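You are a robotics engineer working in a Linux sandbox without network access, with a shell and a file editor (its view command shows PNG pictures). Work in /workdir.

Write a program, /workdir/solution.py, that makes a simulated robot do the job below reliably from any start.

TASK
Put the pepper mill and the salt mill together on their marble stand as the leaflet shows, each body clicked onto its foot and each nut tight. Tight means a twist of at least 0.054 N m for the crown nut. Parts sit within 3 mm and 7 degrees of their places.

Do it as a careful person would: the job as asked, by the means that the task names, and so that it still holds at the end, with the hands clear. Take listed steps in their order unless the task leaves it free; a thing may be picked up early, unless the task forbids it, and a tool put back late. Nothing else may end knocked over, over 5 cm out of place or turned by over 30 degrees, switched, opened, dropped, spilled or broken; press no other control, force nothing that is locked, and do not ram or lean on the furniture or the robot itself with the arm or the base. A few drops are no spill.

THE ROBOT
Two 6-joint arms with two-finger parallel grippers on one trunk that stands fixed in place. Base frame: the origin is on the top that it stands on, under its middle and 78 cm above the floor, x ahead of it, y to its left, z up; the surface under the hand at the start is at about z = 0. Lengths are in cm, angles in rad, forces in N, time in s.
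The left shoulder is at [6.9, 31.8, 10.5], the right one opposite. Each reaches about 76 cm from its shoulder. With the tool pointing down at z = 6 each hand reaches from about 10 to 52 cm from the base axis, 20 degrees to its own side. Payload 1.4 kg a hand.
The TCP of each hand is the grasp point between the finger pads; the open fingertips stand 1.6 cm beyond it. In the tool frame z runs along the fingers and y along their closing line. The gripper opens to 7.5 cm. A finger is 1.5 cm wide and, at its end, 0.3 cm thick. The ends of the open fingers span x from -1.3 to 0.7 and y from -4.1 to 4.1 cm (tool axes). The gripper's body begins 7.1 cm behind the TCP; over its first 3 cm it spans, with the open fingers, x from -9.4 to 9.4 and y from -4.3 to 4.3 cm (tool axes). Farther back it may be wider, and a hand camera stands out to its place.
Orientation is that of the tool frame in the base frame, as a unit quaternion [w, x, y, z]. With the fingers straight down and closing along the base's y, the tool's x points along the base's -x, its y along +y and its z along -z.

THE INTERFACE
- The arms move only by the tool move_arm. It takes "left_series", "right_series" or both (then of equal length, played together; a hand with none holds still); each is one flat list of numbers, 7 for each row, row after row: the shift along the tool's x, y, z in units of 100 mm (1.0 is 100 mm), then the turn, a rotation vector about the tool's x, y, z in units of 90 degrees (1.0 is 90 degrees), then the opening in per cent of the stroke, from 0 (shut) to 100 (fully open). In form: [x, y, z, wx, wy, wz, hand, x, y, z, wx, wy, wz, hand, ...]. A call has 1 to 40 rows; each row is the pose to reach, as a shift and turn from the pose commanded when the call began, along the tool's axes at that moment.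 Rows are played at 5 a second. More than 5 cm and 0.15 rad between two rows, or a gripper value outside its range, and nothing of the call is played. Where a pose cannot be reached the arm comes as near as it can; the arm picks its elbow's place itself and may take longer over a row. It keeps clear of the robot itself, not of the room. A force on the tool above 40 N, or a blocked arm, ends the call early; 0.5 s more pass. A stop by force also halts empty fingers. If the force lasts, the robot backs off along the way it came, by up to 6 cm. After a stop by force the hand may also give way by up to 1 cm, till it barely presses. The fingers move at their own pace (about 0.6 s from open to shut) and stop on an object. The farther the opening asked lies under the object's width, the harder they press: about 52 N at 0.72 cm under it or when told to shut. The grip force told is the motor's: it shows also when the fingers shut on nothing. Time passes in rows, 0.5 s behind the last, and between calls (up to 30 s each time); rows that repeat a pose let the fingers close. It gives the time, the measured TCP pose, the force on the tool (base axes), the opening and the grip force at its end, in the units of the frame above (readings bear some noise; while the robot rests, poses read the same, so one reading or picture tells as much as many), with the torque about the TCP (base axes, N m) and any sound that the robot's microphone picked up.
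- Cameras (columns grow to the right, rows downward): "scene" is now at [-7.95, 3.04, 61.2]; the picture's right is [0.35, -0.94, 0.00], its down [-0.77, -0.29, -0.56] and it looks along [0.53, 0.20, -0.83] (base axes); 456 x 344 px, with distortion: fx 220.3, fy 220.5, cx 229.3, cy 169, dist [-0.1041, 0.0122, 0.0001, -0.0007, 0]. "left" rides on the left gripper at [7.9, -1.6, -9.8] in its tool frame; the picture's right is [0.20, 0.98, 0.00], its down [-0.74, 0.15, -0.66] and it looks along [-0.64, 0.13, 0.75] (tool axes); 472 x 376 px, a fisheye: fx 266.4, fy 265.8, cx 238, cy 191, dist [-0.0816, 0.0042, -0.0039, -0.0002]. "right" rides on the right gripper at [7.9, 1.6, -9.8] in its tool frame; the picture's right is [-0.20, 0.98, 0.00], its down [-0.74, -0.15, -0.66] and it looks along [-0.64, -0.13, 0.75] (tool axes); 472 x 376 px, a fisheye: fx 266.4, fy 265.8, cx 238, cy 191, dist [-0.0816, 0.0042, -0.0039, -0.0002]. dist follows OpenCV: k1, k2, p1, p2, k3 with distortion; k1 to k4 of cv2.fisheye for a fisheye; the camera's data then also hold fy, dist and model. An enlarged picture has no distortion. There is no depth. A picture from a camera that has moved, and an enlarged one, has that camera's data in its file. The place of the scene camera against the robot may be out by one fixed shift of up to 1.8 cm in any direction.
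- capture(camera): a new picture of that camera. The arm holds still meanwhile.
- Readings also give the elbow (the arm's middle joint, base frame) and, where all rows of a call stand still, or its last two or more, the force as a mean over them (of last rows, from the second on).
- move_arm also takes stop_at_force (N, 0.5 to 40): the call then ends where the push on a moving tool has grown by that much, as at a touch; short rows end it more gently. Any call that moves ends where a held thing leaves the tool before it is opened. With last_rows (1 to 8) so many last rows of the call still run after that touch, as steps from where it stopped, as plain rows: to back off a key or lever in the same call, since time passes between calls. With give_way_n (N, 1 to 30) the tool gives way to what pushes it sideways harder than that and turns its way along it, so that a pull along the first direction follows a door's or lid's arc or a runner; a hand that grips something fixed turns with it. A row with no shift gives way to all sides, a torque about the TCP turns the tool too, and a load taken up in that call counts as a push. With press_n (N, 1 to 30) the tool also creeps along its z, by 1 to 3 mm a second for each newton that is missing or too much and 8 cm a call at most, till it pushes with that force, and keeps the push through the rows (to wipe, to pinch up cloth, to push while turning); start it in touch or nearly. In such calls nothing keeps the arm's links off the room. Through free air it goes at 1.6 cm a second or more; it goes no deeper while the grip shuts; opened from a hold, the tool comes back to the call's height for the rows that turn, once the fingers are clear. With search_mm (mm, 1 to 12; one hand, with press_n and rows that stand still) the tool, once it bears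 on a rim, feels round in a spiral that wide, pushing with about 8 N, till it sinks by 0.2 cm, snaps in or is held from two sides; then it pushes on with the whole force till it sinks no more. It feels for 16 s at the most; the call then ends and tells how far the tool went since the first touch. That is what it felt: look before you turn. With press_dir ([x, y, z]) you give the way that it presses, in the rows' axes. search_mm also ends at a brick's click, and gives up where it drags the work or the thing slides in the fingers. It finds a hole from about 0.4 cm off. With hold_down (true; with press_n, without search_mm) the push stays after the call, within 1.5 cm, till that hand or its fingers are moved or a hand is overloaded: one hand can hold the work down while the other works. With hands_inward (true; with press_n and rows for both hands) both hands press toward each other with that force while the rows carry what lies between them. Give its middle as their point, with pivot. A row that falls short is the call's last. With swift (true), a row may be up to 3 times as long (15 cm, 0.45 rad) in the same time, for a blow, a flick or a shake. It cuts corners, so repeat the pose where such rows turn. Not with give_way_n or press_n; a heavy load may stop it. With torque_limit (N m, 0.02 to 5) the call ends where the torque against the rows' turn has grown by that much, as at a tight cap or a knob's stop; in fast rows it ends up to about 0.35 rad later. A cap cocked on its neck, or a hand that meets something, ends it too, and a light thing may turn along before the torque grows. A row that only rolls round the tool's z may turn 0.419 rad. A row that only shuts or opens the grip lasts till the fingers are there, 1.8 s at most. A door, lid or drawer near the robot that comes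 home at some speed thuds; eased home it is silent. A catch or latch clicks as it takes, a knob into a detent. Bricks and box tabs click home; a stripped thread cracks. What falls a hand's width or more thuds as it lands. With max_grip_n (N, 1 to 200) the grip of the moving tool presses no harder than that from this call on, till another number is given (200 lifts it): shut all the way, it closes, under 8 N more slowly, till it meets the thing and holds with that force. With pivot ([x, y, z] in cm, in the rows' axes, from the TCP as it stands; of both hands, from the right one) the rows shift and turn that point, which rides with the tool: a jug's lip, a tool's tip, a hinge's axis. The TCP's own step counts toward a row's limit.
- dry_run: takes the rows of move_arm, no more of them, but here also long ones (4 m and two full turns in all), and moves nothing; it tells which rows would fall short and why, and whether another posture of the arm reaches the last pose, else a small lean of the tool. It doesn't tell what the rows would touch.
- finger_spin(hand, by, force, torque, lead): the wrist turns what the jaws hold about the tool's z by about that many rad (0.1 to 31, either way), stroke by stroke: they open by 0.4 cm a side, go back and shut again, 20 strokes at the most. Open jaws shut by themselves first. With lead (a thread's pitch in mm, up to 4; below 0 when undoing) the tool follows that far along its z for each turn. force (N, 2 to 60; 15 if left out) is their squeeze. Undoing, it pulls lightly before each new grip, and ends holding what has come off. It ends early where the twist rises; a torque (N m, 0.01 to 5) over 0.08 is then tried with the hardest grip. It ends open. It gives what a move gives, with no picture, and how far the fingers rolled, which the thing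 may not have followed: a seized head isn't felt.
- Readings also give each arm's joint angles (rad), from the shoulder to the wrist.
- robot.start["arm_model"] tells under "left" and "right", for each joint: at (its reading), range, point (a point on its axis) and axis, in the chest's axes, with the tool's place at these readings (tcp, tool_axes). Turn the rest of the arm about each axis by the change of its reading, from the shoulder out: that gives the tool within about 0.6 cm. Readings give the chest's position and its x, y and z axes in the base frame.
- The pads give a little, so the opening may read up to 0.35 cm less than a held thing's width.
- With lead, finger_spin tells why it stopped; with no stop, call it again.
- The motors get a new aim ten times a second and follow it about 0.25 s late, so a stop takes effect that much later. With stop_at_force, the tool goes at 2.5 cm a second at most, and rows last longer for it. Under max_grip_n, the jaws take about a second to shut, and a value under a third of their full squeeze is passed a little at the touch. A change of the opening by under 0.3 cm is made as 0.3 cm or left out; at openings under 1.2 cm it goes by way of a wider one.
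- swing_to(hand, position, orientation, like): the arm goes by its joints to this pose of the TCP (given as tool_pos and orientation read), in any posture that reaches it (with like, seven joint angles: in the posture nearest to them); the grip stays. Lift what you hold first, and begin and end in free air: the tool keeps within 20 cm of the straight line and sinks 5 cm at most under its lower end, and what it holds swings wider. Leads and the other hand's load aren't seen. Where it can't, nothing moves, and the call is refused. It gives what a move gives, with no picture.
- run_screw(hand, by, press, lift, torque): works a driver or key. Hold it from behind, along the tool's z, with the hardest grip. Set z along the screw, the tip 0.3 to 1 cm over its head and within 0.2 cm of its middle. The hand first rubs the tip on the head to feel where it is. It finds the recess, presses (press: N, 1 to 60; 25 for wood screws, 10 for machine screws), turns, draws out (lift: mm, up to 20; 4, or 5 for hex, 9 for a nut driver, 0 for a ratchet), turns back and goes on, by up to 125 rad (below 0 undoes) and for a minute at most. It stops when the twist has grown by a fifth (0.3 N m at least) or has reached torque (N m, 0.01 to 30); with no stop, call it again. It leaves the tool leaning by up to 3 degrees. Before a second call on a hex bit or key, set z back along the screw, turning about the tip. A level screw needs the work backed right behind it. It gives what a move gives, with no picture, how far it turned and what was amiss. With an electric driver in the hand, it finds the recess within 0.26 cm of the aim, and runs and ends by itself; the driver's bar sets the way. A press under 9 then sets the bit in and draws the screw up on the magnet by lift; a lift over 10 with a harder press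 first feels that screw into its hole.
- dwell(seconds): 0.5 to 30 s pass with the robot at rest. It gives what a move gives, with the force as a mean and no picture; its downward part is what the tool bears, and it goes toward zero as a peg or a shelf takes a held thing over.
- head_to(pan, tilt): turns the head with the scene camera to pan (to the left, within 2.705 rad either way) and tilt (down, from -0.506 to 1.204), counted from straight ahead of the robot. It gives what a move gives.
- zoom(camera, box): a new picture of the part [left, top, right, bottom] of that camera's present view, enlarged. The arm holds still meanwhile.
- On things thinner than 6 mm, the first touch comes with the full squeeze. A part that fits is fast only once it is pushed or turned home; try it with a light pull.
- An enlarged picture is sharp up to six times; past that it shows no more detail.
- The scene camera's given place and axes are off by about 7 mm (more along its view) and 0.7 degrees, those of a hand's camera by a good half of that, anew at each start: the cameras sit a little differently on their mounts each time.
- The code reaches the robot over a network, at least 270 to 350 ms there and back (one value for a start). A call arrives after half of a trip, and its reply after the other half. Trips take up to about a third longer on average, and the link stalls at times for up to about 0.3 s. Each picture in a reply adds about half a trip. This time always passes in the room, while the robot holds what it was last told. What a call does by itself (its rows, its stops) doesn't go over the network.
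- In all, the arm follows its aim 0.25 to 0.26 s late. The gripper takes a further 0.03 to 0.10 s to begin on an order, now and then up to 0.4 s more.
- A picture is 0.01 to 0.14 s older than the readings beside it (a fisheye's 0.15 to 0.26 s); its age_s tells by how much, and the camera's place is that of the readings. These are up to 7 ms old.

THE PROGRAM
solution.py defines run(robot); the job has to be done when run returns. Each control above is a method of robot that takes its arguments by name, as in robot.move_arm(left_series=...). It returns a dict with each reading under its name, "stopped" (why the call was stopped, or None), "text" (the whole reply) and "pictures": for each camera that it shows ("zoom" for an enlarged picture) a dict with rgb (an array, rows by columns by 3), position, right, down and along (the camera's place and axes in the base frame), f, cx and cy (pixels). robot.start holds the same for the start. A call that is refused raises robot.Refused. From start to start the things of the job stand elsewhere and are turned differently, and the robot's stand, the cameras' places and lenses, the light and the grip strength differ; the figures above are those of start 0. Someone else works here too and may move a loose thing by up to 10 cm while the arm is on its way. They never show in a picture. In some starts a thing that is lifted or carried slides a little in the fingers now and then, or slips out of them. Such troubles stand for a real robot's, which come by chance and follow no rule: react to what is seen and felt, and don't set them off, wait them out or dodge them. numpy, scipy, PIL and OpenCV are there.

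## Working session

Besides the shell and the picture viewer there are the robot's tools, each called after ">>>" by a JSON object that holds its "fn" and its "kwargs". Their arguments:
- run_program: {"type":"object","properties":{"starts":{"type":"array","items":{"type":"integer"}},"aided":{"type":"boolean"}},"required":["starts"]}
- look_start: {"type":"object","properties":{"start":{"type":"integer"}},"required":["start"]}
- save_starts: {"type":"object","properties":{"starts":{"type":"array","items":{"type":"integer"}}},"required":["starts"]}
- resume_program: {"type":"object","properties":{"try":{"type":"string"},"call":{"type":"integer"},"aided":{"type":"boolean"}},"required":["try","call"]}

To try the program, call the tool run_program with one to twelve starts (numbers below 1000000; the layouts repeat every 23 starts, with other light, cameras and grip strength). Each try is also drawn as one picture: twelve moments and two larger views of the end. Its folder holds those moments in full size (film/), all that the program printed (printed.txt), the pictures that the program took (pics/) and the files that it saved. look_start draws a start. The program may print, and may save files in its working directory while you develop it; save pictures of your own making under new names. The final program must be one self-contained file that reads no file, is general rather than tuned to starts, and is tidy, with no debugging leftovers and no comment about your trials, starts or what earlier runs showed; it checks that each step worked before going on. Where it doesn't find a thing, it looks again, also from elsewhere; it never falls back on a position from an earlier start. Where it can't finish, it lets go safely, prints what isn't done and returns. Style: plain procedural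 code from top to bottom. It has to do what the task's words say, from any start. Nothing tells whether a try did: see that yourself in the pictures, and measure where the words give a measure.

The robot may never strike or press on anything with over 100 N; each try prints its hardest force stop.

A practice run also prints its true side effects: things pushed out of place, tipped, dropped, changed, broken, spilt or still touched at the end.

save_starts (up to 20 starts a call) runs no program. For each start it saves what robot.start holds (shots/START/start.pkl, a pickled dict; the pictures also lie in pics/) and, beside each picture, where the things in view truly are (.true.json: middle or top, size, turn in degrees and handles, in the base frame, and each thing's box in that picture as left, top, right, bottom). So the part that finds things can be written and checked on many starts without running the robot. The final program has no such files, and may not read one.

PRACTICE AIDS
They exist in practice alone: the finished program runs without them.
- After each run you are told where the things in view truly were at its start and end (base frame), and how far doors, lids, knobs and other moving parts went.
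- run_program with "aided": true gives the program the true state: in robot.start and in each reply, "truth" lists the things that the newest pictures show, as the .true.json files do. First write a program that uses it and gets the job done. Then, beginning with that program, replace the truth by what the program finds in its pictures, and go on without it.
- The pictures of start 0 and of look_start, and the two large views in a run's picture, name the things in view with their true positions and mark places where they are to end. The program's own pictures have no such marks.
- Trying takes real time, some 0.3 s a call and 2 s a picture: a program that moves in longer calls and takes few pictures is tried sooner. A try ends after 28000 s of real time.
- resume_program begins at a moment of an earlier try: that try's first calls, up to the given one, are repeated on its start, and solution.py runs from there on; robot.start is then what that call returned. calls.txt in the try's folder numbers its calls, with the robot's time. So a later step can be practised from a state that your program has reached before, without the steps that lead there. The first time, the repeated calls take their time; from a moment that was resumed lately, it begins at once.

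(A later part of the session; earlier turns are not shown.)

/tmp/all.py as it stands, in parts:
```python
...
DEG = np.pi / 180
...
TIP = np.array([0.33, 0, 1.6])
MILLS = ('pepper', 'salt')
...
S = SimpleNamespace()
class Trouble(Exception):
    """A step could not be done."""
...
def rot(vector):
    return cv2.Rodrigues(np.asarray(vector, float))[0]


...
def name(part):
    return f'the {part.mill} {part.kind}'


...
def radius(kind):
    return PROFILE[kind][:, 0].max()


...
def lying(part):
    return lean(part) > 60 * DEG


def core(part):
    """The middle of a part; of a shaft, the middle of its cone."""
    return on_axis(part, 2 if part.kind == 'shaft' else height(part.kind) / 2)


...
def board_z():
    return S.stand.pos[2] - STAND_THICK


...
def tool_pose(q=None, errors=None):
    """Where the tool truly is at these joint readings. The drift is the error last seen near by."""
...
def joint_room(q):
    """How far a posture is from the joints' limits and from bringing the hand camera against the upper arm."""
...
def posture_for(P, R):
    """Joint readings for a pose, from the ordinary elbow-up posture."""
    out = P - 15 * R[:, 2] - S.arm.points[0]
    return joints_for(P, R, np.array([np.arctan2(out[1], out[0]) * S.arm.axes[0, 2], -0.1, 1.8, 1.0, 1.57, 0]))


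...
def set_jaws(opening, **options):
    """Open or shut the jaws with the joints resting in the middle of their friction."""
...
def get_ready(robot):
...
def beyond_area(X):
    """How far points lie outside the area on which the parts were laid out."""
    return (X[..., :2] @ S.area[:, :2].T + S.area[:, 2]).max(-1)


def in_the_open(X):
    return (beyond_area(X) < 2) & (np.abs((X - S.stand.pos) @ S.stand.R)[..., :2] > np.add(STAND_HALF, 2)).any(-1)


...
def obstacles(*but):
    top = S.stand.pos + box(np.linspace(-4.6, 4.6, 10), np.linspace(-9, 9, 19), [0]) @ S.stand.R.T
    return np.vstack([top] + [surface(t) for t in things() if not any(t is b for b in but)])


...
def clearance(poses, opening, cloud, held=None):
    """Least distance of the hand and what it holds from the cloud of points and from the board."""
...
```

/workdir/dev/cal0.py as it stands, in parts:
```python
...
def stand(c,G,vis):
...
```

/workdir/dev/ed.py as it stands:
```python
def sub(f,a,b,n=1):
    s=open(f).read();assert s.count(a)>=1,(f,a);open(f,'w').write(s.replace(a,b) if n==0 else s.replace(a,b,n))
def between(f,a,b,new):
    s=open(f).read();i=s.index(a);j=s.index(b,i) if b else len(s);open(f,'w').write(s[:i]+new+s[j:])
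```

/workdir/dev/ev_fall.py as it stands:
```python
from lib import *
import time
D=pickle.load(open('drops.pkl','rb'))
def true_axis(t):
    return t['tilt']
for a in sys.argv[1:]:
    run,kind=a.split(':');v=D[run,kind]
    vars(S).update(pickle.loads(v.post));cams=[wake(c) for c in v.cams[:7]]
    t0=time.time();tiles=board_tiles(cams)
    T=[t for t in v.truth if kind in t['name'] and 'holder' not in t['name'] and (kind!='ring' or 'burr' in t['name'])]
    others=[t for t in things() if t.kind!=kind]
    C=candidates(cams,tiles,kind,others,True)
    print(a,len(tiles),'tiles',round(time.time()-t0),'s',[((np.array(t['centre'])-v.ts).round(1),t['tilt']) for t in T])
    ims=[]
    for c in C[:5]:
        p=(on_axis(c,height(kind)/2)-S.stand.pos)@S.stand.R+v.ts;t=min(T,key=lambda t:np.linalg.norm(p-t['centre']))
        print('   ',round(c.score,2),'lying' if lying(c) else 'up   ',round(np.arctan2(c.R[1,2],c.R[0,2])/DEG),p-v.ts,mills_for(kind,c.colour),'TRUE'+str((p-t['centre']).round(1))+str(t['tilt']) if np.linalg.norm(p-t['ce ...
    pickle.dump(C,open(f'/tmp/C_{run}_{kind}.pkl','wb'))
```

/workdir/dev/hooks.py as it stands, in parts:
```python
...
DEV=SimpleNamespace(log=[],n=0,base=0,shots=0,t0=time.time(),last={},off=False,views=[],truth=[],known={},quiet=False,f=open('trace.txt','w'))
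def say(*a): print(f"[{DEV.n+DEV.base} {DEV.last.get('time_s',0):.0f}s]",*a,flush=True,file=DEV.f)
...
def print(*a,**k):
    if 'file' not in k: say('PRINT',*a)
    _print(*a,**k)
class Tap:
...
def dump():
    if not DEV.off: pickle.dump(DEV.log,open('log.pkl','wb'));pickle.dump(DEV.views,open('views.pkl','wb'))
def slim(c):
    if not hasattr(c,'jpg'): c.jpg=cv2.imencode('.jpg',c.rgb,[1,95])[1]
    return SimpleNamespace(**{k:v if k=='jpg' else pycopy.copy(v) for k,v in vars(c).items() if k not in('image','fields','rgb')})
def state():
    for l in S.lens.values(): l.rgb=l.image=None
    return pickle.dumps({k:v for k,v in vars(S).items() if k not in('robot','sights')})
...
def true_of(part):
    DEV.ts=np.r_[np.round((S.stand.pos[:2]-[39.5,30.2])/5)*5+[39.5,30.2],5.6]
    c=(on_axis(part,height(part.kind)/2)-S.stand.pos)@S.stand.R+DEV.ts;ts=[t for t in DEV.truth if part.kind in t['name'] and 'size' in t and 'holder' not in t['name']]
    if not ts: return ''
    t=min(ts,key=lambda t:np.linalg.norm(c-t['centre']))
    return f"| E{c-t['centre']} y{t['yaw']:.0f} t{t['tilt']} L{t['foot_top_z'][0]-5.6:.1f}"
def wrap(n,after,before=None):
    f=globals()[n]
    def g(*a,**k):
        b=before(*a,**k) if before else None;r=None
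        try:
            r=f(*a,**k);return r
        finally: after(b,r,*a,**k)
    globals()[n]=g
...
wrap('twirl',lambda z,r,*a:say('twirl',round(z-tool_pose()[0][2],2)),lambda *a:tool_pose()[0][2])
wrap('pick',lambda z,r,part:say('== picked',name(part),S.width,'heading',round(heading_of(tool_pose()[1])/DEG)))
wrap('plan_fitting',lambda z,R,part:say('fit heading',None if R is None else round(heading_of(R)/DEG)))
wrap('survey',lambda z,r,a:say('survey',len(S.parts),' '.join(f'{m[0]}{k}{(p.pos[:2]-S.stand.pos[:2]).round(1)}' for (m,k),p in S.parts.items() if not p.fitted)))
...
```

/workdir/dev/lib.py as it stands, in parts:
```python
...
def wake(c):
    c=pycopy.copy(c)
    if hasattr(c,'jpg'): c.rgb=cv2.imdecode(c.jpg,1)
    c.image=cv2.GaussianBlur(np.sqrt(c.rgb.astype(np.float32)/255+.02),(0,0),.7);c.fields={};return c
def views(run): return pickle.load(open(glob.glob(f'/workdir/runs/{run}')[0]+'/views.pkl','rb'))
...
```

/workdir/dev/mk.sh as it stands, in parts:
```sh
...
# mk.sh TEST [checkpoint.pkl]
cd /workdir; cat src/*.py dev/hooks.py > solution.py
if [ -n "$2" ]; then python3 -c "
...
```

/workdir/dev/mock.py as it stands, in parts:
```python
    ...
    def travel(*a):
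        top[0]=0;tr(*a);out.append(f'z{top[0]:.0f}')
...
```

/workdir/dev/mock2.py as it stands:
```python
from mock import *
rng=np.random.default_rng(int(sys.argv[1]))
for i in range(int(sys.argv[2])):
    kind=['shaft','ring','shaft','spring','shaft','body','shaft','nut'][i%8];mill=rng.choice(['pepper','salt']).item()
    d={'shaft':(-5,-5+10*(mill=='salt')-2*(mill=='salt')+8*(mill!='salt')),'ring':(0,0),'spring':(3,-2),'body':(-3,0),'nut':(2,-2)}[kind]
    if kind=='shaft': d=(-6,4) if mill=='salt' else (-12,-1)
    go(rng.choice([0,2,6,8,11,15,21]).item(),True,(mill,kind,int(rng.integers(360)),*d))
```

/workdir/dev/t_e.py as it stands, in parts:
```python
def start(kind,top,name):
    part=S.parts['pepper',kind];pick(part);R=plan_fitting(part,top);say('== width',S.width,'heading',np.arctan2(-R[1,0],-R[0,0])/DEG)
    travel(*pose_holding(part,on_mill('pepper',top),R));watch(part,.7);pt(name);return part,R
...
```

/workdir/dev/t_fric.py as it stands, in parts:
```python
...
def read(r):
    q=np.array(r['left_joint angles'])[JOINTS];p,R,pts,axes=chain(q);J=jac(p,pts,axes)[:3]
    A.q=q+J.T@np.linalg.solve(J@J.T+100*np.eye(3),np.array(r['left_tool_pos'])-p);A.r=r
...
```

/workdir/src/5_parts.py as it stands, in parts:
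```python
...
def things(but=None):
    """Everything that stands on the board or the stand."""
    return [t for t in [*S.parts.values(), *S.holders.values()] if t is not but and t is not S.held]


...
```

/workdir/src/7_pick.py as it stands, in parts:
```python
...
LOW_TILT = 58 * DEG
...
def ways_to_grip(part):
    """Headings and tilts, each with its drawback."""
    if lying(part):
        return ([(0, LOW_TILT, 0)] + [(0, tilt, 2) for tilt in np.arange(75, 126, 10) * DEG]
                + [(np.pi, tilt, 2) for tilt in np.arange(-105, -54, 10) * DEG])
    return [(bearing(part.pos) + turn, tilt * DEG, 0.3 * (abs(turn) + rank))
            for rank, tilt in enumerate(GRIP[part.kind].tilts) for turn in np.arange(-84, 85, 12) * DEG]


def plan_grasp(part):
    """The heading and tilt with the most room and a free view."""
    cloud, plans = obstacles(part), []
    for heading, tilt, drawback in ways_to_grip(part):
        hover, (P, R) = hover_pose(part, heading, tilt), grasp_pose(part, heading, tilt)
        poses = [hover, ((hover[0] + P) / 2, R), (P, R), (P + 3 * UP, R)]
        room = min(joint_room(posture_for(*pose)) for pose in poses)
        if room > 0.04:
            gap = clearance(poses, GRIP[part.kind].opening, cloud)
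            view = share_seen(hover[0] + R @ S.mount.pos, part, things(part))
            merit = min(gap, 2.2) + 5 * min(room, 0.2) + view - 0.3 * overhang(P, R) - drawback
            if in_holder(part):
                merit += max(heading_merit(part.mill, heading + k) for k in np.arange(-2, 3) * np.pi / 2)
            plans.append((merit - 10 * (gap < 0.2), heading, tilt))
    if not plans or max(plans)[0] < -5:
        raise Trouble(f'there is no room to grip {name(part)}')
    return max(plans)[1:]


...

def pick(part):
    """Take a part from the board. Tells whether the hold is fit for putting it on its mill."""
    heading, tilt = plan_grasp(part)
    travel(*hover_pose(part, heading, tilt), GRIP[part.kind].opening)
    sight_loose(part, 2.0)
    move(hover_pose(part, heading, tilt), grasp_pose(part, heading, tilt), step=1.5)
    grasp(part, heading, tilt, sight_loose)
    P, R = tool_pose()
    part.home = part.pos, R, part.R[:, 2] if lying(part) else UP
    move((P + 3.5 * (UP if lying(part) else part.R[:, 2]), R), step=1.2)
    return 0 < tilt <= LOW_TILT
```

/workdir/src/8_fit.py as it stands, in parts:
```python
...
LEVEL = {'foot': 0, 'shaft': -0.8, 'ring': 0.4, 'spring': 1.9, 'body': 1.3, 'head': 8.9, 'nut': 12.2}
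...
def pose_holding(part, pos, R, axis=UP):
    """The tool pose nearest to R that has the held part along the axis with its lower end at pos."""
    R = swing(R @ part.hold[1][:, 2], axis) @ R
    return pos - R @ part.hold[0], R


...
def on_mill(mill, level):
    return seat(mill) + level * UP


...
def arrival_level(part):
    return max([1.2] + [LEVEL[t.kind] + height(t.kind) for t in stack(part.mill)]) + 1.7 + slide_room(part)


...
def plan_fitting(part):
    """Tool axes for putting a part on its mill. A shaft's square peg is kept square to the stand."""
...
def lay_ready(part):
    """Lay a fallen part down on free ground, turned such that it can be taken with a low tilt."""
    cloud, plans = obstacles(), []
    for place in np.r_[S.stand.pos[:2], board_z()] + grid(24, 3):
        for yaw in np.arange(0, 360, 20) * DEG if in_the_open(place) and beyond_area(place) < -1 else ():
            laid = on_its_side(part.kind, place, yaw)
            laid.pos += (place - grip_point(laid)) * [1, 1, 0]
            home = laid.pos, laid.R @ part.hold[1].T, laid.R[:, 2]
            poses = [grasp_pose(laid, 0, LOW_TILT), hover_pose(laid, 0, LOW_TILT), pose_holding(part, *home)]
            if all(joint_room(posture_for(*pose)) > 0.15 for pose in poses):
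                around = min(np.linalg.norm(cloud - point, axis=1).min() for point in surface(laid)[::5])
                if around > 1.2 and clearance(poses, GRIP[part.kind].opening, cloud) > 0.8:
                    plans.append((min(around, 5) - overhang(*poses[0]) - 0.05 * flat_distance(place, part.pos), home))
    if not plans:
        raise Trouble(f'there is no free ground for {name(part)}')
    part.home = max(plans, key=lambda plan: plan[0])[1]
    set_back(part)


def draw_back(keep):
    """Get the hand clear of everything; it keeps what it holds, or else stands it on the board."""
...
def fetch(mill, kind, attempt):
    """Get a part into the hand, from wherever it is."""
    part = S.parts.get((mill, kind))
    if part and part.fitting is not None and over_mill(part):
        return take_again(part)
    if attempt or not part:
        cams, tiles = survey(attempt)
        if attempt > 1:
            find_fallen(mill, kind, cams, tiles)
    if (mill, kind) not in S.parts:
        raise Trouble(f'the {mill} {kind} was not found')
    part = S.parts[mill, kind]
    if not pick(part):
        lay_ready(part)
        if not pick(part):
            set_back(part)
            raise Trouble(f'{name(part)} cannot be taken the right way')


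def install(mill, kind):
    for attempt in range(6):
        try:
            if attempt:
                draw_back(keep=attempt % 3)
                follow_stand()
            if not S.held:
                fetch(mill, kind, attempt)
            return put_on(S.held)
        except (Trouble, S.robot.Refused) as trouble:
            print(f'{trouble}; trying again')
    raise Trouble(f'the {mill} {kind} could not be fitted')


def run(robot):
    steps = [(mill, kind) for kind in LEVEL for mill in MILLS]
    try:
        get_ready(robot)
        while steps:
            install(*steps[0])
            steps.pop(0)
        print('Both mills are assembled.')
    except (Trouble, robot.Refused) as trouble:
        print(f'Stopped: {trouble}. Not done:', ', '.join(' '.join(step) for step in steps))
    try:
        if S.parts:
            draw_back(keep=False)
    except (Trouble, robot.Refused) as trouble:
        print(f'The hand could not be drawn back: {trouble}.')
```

```bash
cd /workdir && python3 - <<'E'
exec(open('dev/ed.py').read())
f='src/7_pick.py'
sub(f,"[(0, tilt, 2) for tilt in np.arange(75, 126, 10) * DEG]","[(0, tilt, 1.3) for tilt in np.arange(75, 126, 10) * DEG]")
sub(f,"[(np.pi, tilt, 2) for","[(np.pi, tilt, 1.3) for")
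sub(f,"def plan_grasp(part):","def plan_grasp(part, ways):")
sub(f,"in ways_to_grip(part):\n        hover","in ways:\n        hover")
sub(f,'''def pick(part):
    """Take a part from the board. Tells whether the hold is fit for putting it on its mill."""
    heading, tilt = plan_grasp(part)''','''def pick(part, ways):
    """Take a part from the board in one of these ways. Tells whether the hold is fit for putting it on its mill."""
    heading, tilt = plan_grasp(part, ways)''')
f='src/8_fit.py'
between(f,"    if not pick(part):\n","def install(",'''    if not pick(part, ways_to_grip(part)):
        lay_ready(part)
        pick(part, [(0, LOW_TILT, 0)])


''')
sub(f,"if in_the_open(place) and beyond_area(place) < -1 else ()","if in_the_open(place) and beyond_area(place) < 0 else ()")
f='dev/mock.py'
sub(f,"def plan_grasp(part):\n        r=pg(part)","def plan_grasp(part,ways):\n        r=pg(part,ways)")
f='dev/hooks.py'
sub(f,"wrap('pick',lambda z,r,part:say('== picked',name(part),S.width,","wrap('pick',lambda z,r,part,ways:say('== picked',name(part),r,S.width,")
sub(f,"wrap('plan_fitting'","""wrap('plan_grasp',lambda z,r,part,ways:lying(part) and say('plan',r and np.array(r)/DEG,'yaw',round(np.arctan2(part.R[1,2],part.R[0,2])/DEG)))
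wrap('lay_ready',lambda z,r,part:say('laid',part.home[0]-S.stand.pos,part.home[2]))
def _st(part):
    return SimpleNamespace(fn='study',key=(part.mill,part.kind),pre=state(),part=pycopy.deepcopy(part))
def _st1(v,r,part):
    v.n=DEV.n+DEV.base;v.post=state();v.truth=DEV.truth;v.cams=[slim(c) for c in DEV.cams[-2:]];v.after=pycopy.deepcopy(part);DEV.views.append(v)
    say('study',part.kind,core(part)-S.stand.pos,'axis',part.R[:,2],'score',round(part.score,2),'s',round(getattr(part,'support',0),2),true_of(part))
wrap('study',_st1,_st)
def _ff(mill,kind,cams,tiles):
    DEV.views.append(SimpleNamespace(n=DEV.n+DEV.base,fn='fallen',key=(mill,kind),pre=state(),truth=DEV.truth,cams=[slim(c) for c in cams]))
wrap('find_fallen',lambda *a:0,_ff)
wrap('plan_fitting'""")
open('dev/t_fall.py','w').write('''
def run(robot):
    tap=Tap(robot)
    try:
        get_ready(tap)
        rng=np.random.default_rng(int(robot.start['pictures']['scene']['rgb'].sum())%100000)
        _put=put_on;_play=play
        def topple(part):
            globals()['put_on']=_put
            if part.kind=='shaft':
                R=plan_fitting(part)
                def dropper(aims,openings=None,**k):
                    globals()['play']=_play
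                    i=min(int(rng.integers(4,12)),len(aims)-2);w=S.width+.35
                    S.held=None;aims=aims[:i+4]
                    return _play(aims,[0]*i+[w]*(len(aims)-i))
                globals()['play']=dropper
                travel(*pose_holding(part,on_mill(part.mill,arrival_level(part)),R))
            else:
                P,R=tool_pose();cloud=obstacles()
                for _ in range(200):
                    a=rng.uniform(0,6.3);R1=rot(np.array([np.cos(a),np.sin(a),0])*rng.uniform(55,70)*DEG)@R
                    X=np.r_[P[:2]+rng.uniform(-5,5,2),board_z()+radius(part.kind)+2.5]
                    P1=X-R1@TIP
                    if beyond_area(X)<0 and in_the_open(X) and joint_room(posture_for(P1,R1))>.1 and clearance([(P1,R1)],S.width+1,cloud,part)>.7:
                        travel(P1,R1);break
                S.held=None;set_jaws(min(S.width+1.4,7.5))
            raise Trouble('TOPPLED '+name(part))
        mills=list(rng.permutation(MILLS));mill=str(mills.pop())
        steps=list(LEVEL)
        while steps:
            kind=steps.pop(0)
            if kind not in('foot','head') and (kind!='shaft' or mills) and rng.random()<(.65 if kind=='shaft' else .85): globals()['put_on']=topple
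            try: install(mill,kind);say('DONE',mill,kind)
            except Trouble as t:
                globals()['put_on']=_put
                print('FAILED',t);draw_back(False)
                if kind=='shaft' and mills: mill=str(mills.pop());steps=list(LEVEL)
                elif kind not in('ring','spring'): break
        draw_back(False)
    except Exception: say(traceback.format_exc());raise
    finally: say('real',round(time.time()-DEV.t0),'cpu',round(time.process_time()));dump()
''')
E
cat src/*.py > /tmp/all.py; python3 dev/lint.py /tmp/all.py; dev/mk.sh t_fall; python3 dev/lint.py solution.py | grep undefined
cd dev; export OMP_NUM_THREADS=1; (python3 mock2.py 1 12 > /tmp/a.txt 2>&1 & python3 mock.py 0 11 21 > /tmp/b.txt 2>&1; wait); cat /tmp/a.txt /tmp/b.txt | cut -c1-250
```

```text
undefined say screw_down
unused ['run']
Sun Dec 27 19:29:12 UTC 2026
8 ('pepper', 'shaft', 271, -12, -1) z23 TROUBLE there is no room to grip the pepper shaft
0 ('salt', 'ring', 51, 0, 0) z23  sring    turn    0 tilt 95 gap 3.2 z23 z10 LAID [-11.7  -7.6] yaw 100 14s  sring    turn    0 tilt 58 gap 2.3 z12 | fit  -28 room 0.48 gap 1.5 z26
21 ('salt', 'shaft', 89, -6, 4) z22 TROUBLE there is no room to grip the salt shaft
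21 ('pepper', 'spring', 152, 3, -2) z22  pspring  turn  180 tilt -55 gap 1.6 z23 z13 LAID [-5.2 16.4] yaw -120 15s  pspring  turn    0 tilt 58 gap 1.4 z11 | fit  -30 room 0.28 gap 2.8 z25
15 ('pepper', 'shaft', 92, -12, -1) z22  pshaft   turn    0 tilt 125 gap 0.7 z23 TROUBLE there is no free ground for the pepper shaft
11 ('pepper', 'body', 197, -3, 0) z22  pbody    turn  180 tilt -55 gap 2.1 z24 z11 LAID [-3.4 15.8] yaw 140 16s  pbody    turn    0 tilt 58 gap 1.7 z15 | fit  -20 room 0.34 gap 3.8 z27
0 ('pepper', 'shaft', 311, -12, -1) z23  pshaft   turn  180 tilt -105 gap 0.6 z23 z11 LAID [-8.5 -3. ] yaw 120 15s  pshaft   turn    0 tilt 58 gap 1.0 z12 | fit   -1 room 0.44 gap 5.1 z21
15 ('salt', 'nut', 193, 2, -2) z22  snut     turn  180 tilt -105 gap 4.4 z23 z17 LAID [-11.9  14.6] yaw 100 16s  snut     turn    0 tilt 58 gap 1.8 z14 | fit  -39 room 0.40 gap 2.4 z26 ft 57 ft -57
6 ('salt', 'shaft', 162, -6, 4) z23  sshaft   turn  180 tilt -95 gap 0.2 z23 z11 LAID [-7.8 -6.9] yaw 100 14s  sshaft   turn    0 tilt 58 gap 0.9 z18 | fit    1 room 0.56 gap 2.4 z23
0 ('salt', 'ring', 109, 0, 0) z23  sring    turn    0 tilt 58 gap 2.3 z23 | fit  -28 room 0.48 gap 1.5 z26
8 ('pepper', 'shaft', 351, -12, -1) z23  pshaft   turn    0 tilt 125 gap 0.3 z23 TROUBLE there is no free ground for the pepper shaft
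6 ('pepper', 'spring', 145, 3, -2) z23  pspring  turn  180 tilt -55 gap 1.8 z23 z11 LAID [-12.3  -1.6] yaw 80 14s  pspring  turn    0 tilt 58 gap 1.1 z8 | fit  -30 room 0.51 gap 2.8 z26
0 [0. 0.] Both mills are assembled.
   sim 721 calls 161 cpu 41
11 [-5.  0.] Both mills are assembled.
   sim 758 calls 162 cpu 41
21 [ -5. -10.] Both mills are assembled.
   sim 759 calls 162 cpu 43
```

```bash
cd /workdir/dev && python3 - <<'E'
s=open('ev_fall.py').read()
s=s.replace("cams=[wake(c) for c in v.cams[:7]]","cams=[wake(c) for c in v.cams[:7]];S.holders=dict(enumerate(S.holders))")
s=s.replace("others=[t for t in things() if t.kind!=kind]","others=things()")
open('ev_fall.py','w').write(s)
E
export OMP_NUM_THREADS=1; (python3 ev_fall.py 16:spring 20:spring 23:spring 25:spring 16:ring 32:ring 27:body 28:body > /tmp/a.txt &  python3 ev_fall.py 27:nut 30:nut 31:nut 32:nut 25:shaft 26:shaft 16:shaft 30:shaft > /tmp/b.txt; wait); cat /tmp/a.txt /tmp/b.txt | sed "s/\['pepper', 'salt'\]//" | cut -c1-110
```

```text
16:spring 71 tiles 43 s [(array([-6.7, 18.5, -1.4]), 90), (array([-11. ,  23.5,  -0.6]), 0)]
    0.35 lying -135 [-6.69 18.51 -1.41]  TRUE[ 0.  0. -0.]90
    0.22 lying -60 [ 2.61 24.66 -1.41]  
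    0.21 lying -45 [-10.98  25.49  -1.41]  
    0.2 lying 150 [-0.86 26.62 -1.41]  
    0.2 lying 120 [-14.4   18.24  -1.41]  
20:spring 69 tiles 44 s [(array([-8.9, 20.7, -1.4]), 90), (array([-11. ,  18. ,  -0.6]), 0)]
    0.25 lying 180 [-8.95 20.62 -1.41]  TRUE[-0.1 -0.1 -0. ]90
    0.2 lying 45 [ -9.93 -11.18  -1.41]  
    0.19 lying 75 [  6.37 -11.82  -1.41]  
    0.15 lying 120 [ 3.64 16.29 -1.41]  
23:spring 71 tiles 42 s [(array([-11. ,  18. ,  -0.6]), 0), (array([-4.5, 13.3, -1.4]), 90)]
    0.33 lying 15 [-4.73 13.36 -1.41]  TRUE[-0.2  0.1 -0. ]90
    0.27 lying 120 [ 2.56 24.73 -1.41]  
    0.25 lying -150 [-15.14  24.86  -1.41]  
    0.24 lying 150 [ 0.79 11.11 -1.41]  
    0.19 lying -90 [-9.75 15.11 -1.41]  
25:spring 65 tiles 39 s [(array([-11. ,  23.5,  -0.6]), 0), (array([-7.6, 18.5, -1.4]), 90)]
    0.33 lying 15 [-7.39 18.47 -1.41]  TRUE[ 0.2 -0.  -0. ]90
    0.3 lying 75 [  6.65 -11.57  -1.41]  
    0.24 lying -150 [-15.12  25.23  -1.41]  
    0.23 lying 135 [ 3.08 25.41 -1.41]  
    0.12 lying 90 [ 2.05 11.01 -1.41]  
16:ring 68 tiles 29 s [(array([-13.5,  29.5,  -0.7]), 0), (array([-6.4, -3.5, -0.4]), 90)]
    0.7 lying 180 [-6.46 -3.29 -0.4 ] ['salt'] TRUE[-0.1  0.2  0. ]90
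    0.3 lying 90 [-6.61 -0.49 -0.4 ] ['pepper'] 
    0.26 lying 75 [  6.71 -11.71  -0.4 ] ['pepper'] 
    0.26 lying -90 [-6.4  -6.19 -0.4 ] ['pepper'] 
    0.23 lying 120 [ 1.8  24.17 -0.4 ] ['pepper'] 
32:ring 71 tiles 28 s [(array([-13.5,  29.5,  -0.7]), 0), (array([-12.3,  -5.6,  -0.4]), 90)]
    0.48 lying 165 [-12.36  -5.68  -0.4 ] ['salt'] TRUE[-0.1 -0.1  0. ]90
    0.24 lying 120 [ 2.14 24.31 -0.4 ] ['pepper'] 
    0.24 lying 75 [-10.98  -2.37  -0.4 ] ['pepper'] 
    0.23 lying 135 [-12.76  24.52  -0.4 ] ['pepper'] 
    0.22 lying 120 [ 1.35 23.81 -0.4 ] ['pepper'] 
27:body 69 tiles 57 s [(array([-0.8, 17.1,  0.5]), 91), (array([  4. , -15.2,   2.1]), 0)]
    0.33 lying -105 [-1.19 17.11  0.51] ['pepper'] TRUE[-0.4  0.   0. ]91
    0.21 lying -135 [ 6.2  31.76  0.51] ['pepper'] 
    0.2 lying 60 [ 0.   16.3   0.51] ['pepper'] TRUE[ 0.8 -0.8  0. ]91
    0.19 lying 75 [-0.29 18.2   0.51] ['pepper'] TRUE[0.5 1.1 0. ]91
    0.16 lying -90 [ 0.03 20.6   0.51] ['pepper'] 
28:body 73 tiles 53 s [(array([ 4. , 21. ,  2.1]), 0), (array([ -0.6, -14.8,   0.5]), 91)]
    0.34 lying -90 [ -0.76 -14.6    0.51] ['salt'] TRUE[-0.2  0.2  0. ]91
    0.21 lying -60 [-8.91 19.64  0.51] ['pepper'] 
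    0.2 lying 60 [ -0.05 -11.6    0.51] ['salt'] 
    0.14 lying 180 [  2.54 -13.41   0.51] ['salt'] 
27:nut 65 tiles 34 s [(array([ 0.4, 15.5, -1.1]), 90), (array([-16.2,  18. ,  -1.2]), 0)]
    0.28 lying -120 [-0.3  15.6  -1.16]  TRUE[-0.7  0.1 -0.1]90
    0.27 lying 0 [ 1.1  15.99 -1.16]  TRUE[ 0.7  0.5 -0.1]90
    0.23 lying 105 [ -0.5  -15.3   -1.16]  
    0.22 lying 135 [-11.84  24.87  -1.16]  
    0.21 lying 180 [ 3.05 24.58 -1.16]  
30:nut 70 tiles 30 s [(array([-16.2,  23.5,  -1.2]), 0), (array([-8.8, 15. , -1.1]), 90)]
    0.34 lying -135 [-9.13 14.52 -1.16]  TRUE[-0.3 -0.5 -0.1]90
    0.3 lying -150 [-3.36 28.07 -1.16]  
    0.26 lying 30 [-2.77 17.98 -1.16]  
    0.25 lying 135 [-11.78  19.39  -1.16]  
    0.23 lying 165 [-4.26 28.06 -1.16]  
31:nut 71 tiles 34 s [(array([-16.2,  23.5,  -1.2]), 0), (array([-13. ,   9.8,  -1.1]), 90)]
    0.31 lying -150 [-13.44   9.65  -1.16]  TRUE[-0.4 -0.1 -0.1]90
    0.26 lying -150 [-2.57 18.49 -1.16]  
    0.19 lying 120 [-11.59  25.06  -1.16]  
    0.17 lying 105 [ 3.51 24.51 -1.16]  
    0.17 lying 120 [ 6.86 11.52 -1.16]  
32:nut 72 tiles 31 s [(array([-16.2,  23.5,  -1.2]), 0), (array([-7. , -4.5, -1.1]), 90)]
    0.27 lying 90 [-11.47  -4.07  -1.16]  
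    0.26 lying 30 [-2.38 27.69 -1.16]  
    0.25 lying 135 [-11.96  24.52  -1.16]  
    0.25 lying 15 [ 3.14 24.22 -1.16]  
    0.23 lying 105 [ -0.2  -15.5   -1.16]  
25:shaft 63 tiles 43 s [(array([ 5. , 13.6,  5. ]), 0), (array([-11.1,  -6.3,  -1.3]), 94)]
    0.47 lying 90 [-10.57  -6.26  -1.22] ['salt'] TRUE[0.5 0.  0.1]94
    0.31 lying 105 [-17.6   22.43  -1.22] ['pepper'] 
    0.26 lying 75 [-3.3  19.4  -1.22] ['pepper'] 
    0.26 lying 120 [ 1.97 29.63 -1.22] ['pepper'] 
    0.25 lying 150 [-7.61 18.46 -1.22] ['pepper'] 
26:shaft 71 tiles 46 s [(array([ 5. , 13.6,  5. ]), 0), (array([-11.9, -10.5,  -1.3]), 94)]
    0.34 lying 75 [-13.19  27.43  -1.22] ['pepper'] 
    0.34 lying -15 [ -0.99 -12.39  -1.22] ['salt'] 
    0.32 lying 180 [-12.   -10.89  -1.22] ['salt'] TRUE[-0.1 -0.4  0.1]94
    0.3 lying 165 [-16.83  -9.3   -1.22] ['pepper'] 
    0.29 lying 165 [-17.93  -9.19  -1.22] ['pepper'] 
16:shaft 70 tiles 48 s [(array([ 5. , 13.6,  5. ]), 0), (array([-6.9, -5. , -0.1]), 103)]
    0.27 lying 120 [-13.21  35.24  -1.22] ['pepper'] 
    0.26 lying -15 [-1.86 -4.46 -1.22] ['salt'] 
    0.25 lying -90 [-6.16 -9.79 -1.22] ['pepper'] 
    0.25 lying -60 [ 8.93 13.83 -1.22] ['salt'] 
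    0.23 lying -15 [-4.37 -5.52 -1.22] ['pepper'] 
30:shaft 66 tiles 42 s [(array([ 5.2, 16.3, -0.5]), 90), (array([ -3.8, -15.2,   5. ]), 0)]
    0.31 lying 60 [ 8.91 20.2  -1.22] ['pepper'] 
    0.28 lying 60 [ 5.24 16.37 -1.22] ['pepper'] TRUE[ 0.   0.1 -0.7]90
    0.28 lying -60 [ 9.17 13.17 -1.22] ['pepper'] 
    0.27 lying 120 [ 1.04 28.83 -1.22] ['pepper'] 
    0.26 lying 45 [ 0.43 31.83 -1.22] ['pepper'] 
```

```bash
cd /workdir; ls; wc -l src/*.py; cat dev/t_fall.py; cat dev/hooks.py
```

```text
__pycache__
dev
old
pics
runs
shots
solution.py
src
start0
  172 src/1_base.py
  203 src/2_arm.py
  342 src/3_sight.py
  182 src/4_survey.py
  239 src/5_parts.py
  111 src/6_moves.py
  153 src/7_pick.py
  448 src/8_fit.py
 1850 total

def run(robot):
    tap=Tap(robot)
    try:
        get_ready(tap)
        rng=np.random.default_rng(int(robot.start['pictures']['scene']['rgb'].sum())%100000)
        _put=put_on;_play=play
        def topple(part):
            globals()['put_on']=_put
            if part.kind=='shaft':
                R=plan_fitting(part)
                def dropper(aims,openings=None,**k):
                    globals()['play']=_play
                    i=min(int(rng.integers(4,12)),len(aims)-2);w=S.width+.35
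                    S.held=None;aims=aims[:i+4]
                    return _play(aims,[0]*i+[w]*(len(aims)-i))
                globals()['play']=dropper
                travel(*pose_holding(part,on_mill(part.mill,arrival_level(part)),R))
            else:
                P,R=tool_pose();cloud=obstacles()
                for _ in range(200):
                    a=rng.uniform(0,6.3);R1=rot(np.array([np.cos(a),np.sin(a),0])*rng.uniform(55,70)*DEG)@R
                    X=np.r_[P[:2]+rng.uniform(-5,5,2),board_z()+radius(part.kind)+2.5]
                    P1=X-R1@TIP
                    if beyond_area(X)<0 and in_the_open(X) and joint_room(posture_for(P1,R1))>.1 and clearance([(P1,R1)],S.width+1,cloud,part)>.7:
                        travel(P1,R1);break
                S.held=None;set_jaws(min(S.width+1.4,7.5))
            raise Trouble('TOPPLED '+name(part))
        mills=list(rng.permutation(MILLS));mill=str(mills.pop())
        steps=list(LEVEL)
        while steps:
            kind=steps.pop(0)
            if kind not in('foot','head') and (kind!='shaft' or mills) and rng.random()<(.65 if kind=='shaft' else .85): globals()['put_on']=topple
            try: install(mill,kind);say('DONE',mill,kind)
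            except Trouble as t:
                globals()['put_on']=_put
                print('FAILED',t);draw_back(False)
                if kind=='shaft' and mills: mill=str(mills.pop());steps=list(LEVEL)
                elif kind not in('ring','spring'): break
        draw_back(False)
    except Exception: say(traceback.format_exc());raise
    finally: say('real',round(time.time()-DEV.t0),'cpu',round(time.process_time()));dump()


# ---- dev hooks
import pickle, time, gzip, base64, copy as pycopy, traceback
np.set_printoptions(precision=2,suppress=True,linewidth=200)
DEV=SimpleNamespace(log=[],n=0,base=0,shots=0,t0=time.time(),last={},off=False,views=[],truth=[],known={},quiet=False,f=open('trace.txt','w'))
def say(*a): print(f"[{DEV.n+DEV.base} {DEV.last.get('time_s',0):.0f}s]",*a,flush=True,file=DEV.f)
_print=print
def print(*a,**k):
    if 'file' not in k: say('PRINT',*a)
    _print(*a,**k)
class Tap:
    def __init__(s,r): s.r=r; s.start=r.start; s.Refused=r.Refused; DEV.log.append(('start',{},dict(r.start))); DEV.last=r.start
    def __getattr__(s,n):
        def f(**k):
            try: r=getattr(s.r,n)(**k)
            except s.Refused as e:
                say('REFUSED',n,e); DEV.n+=1; DEV.log.append((n,k,str(e))); raise
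            DEV.n+=1
            q=dict(r);q['pictures']={c:dict(p,rgb=cv2.imencode('.jpg',p['rgb'],[1,95])[1]) for c,p in r.get('pictures',{}).items()}
            DEV.log.append((n,k,q))
            if 'time_s' in r: DEV.last=r
            if 'truth' in r and n=='zoom':
                if DEV.truth and DEV.tt==DEV.n-1: DEV.truth=r['truth']+[t for t in DEV.truth if not any(t['name']==u['name'] and t['centre']==u['centre'] for u in r['truth'])]
                else: DEV.truth=r['truth']
                DEV.tt=DEV.n
            if r.get('stopped'): say('STOPPED',n,r['stopped'])
            for l in r['text'].split('\n'):
                if not l.startswith(('time_s','left','right','chest','head pan')) and 'times; it has' not in l and 'stops so far' not in l: say('   TEXT',l[:300])
            return r
        return f
def dump():
    if not DEV.off: pickle.dump(DEV.log,open('log.pkl','wb'));pickle.dump(DEV.views,open('views.pkl','wb'))
def slim(c):
    if not hasattr(c,'jpg'): c.jpg=cv2.imencode('.jpg',c.rgb,[1,95])[1]
    return SimpleNamespace(**{k:v if k=='jpg' else pycopy.copy(v) for k,v in vars(c).items() if k not in('image','fields','rgb')})
def state():
    for l in S.lens.values(): l.rgb=l.image=None
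    return pickle.dumps({k:v for k,v in vars(S).items() if k not in('robot','sights')})
_look=look
DEV.cams=[]
def look(*a):
    c=_look(*a);DEV.cams=DEV.cams[-1:]+[c];DEV.views.append(SimpleNamespace(n=DEV.n+DEV.base,fn='look',cams=[slim(c)],args=a));return c
def logged(fn,count):
    f=globals()[fn]
    def g(part,reach):
        v=SimpleNamespace(fn=fn,key=(part.mill,part.kind),reach=reach,pre=state())
        try: return f(part,reach)
        finally:
            v.n=DEV.n+DEV.base;v.post=state();v.truth=DEV.truth;v.cams=[slim(c) for c in DEV.cams[-count:]];DEV.views.append(v)
    globals()[fn]=g
logged('watch',2);logged('sight_loose',1)
def checkpoint(tag):
    d={k:v for k,v in vars(S).items() if k!='robot'}
    for l in d['lens'].values(): l.rgb=l.image=None
    pickle.dump(d,open(f'ck_{DEV.n+DEV.base:04d}_{tag}.pkl','wb'))
def restore(robot,b):
    vars(S).update(pickle.loads(gzip.decompress(base64.b64decode(b)))); S.robot=robot
def true_of(part):
    DEV.ts=np.r_[np.round((S.stand.pos[:2]-[39.5,30.2])/5)*5+[39.5,30.2],5.6]
    c=(on_axis(part,height(part.kind)/2)-S.stand.pos)@S.stand.R+DEV.ts;ts=[t for t in DEV.truth if part.kind in t['name'] and 'size' in t and 'holder' not in t['name']]
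    if not ts: return ''
    t=min(ts,key=lambda t:np.linalg.norm(c-t['centre']))
    return f"| E{c-t['centre']} y{t['yaw']:.0f} t{t['tilt']} L{t['foot_top_z'][0]-5.6:.1f}"
def wrap(n,after,before=None):
    f=globals()[n]
    def g(*a,**k):
        b=before(*a,**k) if before else None;r=None
        try:
            r=f(*a,**k);return r
        finally: after(b,r,*a,**k)
    globals()[n]=g
def _w0(part,reach):
    if part is S.held: carried(part)
    return part.pos.copy()
wrap('sight_loose',lambda p0,r,part,reach:say('sight',part.kind,'d',part.pos-p0,'z',round(part.pos[2]-board_z(),2),'s',round(part.support,2),'off',off_grip(part),true_of(part)),lambda part,reach:part.pos.copy())
wrap('watch',lambda p0,r,part,reach:say('watch',part.kind,'d',part.pos-p0,'L',round(level_of(part),2),'off',(part.pos-seat(part.mill))[:2],'lean',(part.R[:2,2]/DEG).round(1),'tip',(gate_point(part,ROD_TOP)-seat(part.mill))[:2] if level_of(part)>8 else '','s',round(getattr(part,'support',0),2),round(getattr(part,'score',0),2),[round(float(getattr(t,'support',0)),1) for t in (S.stand,S.parts[part.mill,'shaft'])],true_of(part)),_w0)
wrap('trim',lambda a,r,goal,about,tolerance:say('trim',a[0],'->',miss_below(goal,about),DEV.n-a[1]),lambda goal,about,tolerance:(miss_below(goal,about),DEV.n))
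wrap('dip',lambda z,r,depth,about:say('dip',round(depth,2),round(z-tool_pose()[0][2],2)),lambda *a:tool_pose()[0][2])
wrap('click_home',lambda z,r,*a:say('click',r,[l[2]['left_wrist_force'][2] for l in DEV.log[z:]]),lambda *a:len(DEV.log))
wrap('twirl',lambda z,r,*a:say('twirl',round(z-tool_pose()[0][2],2)),lambda *a:tool_pose()[0][2])
wrap('pick',lambda z,r,part,ways:say('== picked',name(part),r,S.width,'heading',round(heading_of(tool_pose()[1])/DEG)))
wrap('plan_grasp',lambda z,r,part,ways:lying(part) and say('plan',r and np.array(r)/DEG,'yaw',round(np.arctan2(part.R[1,2],part.R[0,2])/DEG)))
wrap('lay_ready',lambda z,r,part:say('laid',part.home[0]-S.stand.pos,part.home[2]))
def _st(part):
    return SimpleNamespace(fn='study',key=(part.mill,part.kind),pre=state(),part=pycopy.deepcopy(part))
def _st1(v,r,part):
    v.n=DEV.n+DEV.base;v.post=state();v.truth=DEV.truth;v.cams=[slim(c) for c in DEV.cams[-2:]];v.after=pycopy.deepcopy(part);DEV.views.append(v)
    say('study',part.kind,core(part)-S.stand.pos,'axis',part.R[:,2],'score',round(part.score,2),'s',round(getattr(part,'support',0),2),true_of(part))
wrap('study',_st1,_st)
def _ff(mill,kind,cams,tiles):
    DEV.views.append(SimpleNamespace(n=DEV.n+DEV.base,fn='fallen',key=(mill,kind),pre=state(),truth=DEV.truth,cams=[slim(c) for c in cams]))
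wrap('find_fallen',lambda *a:0,_ff)
wrap('plan_fitting',lambda z,R,part:say('fit heading',None if R is None else round(heading_of(R)/DEG)))
wrap('survey',lambda z,r,a:say('survey',len(S.parts),' '.join(f'{m[0]}{k}{(p.pos[:2]-S.stand.pos[:2]).round(1)}' for (m,k),p in S.parts.items() if not p.fitted)))
wrap('get_ready',lambda z,r,robot:say('ready',getattr(S,'stand',None) and S.stand.pos,len(getattr(S,'sights',[])),S.mount.pos,S.lens['scene'].pos))
wrap('install',lambda z,r,m,k:None,lambda m,k:(say('#### install',m,k),checkpoint(m[0]+k)))
```

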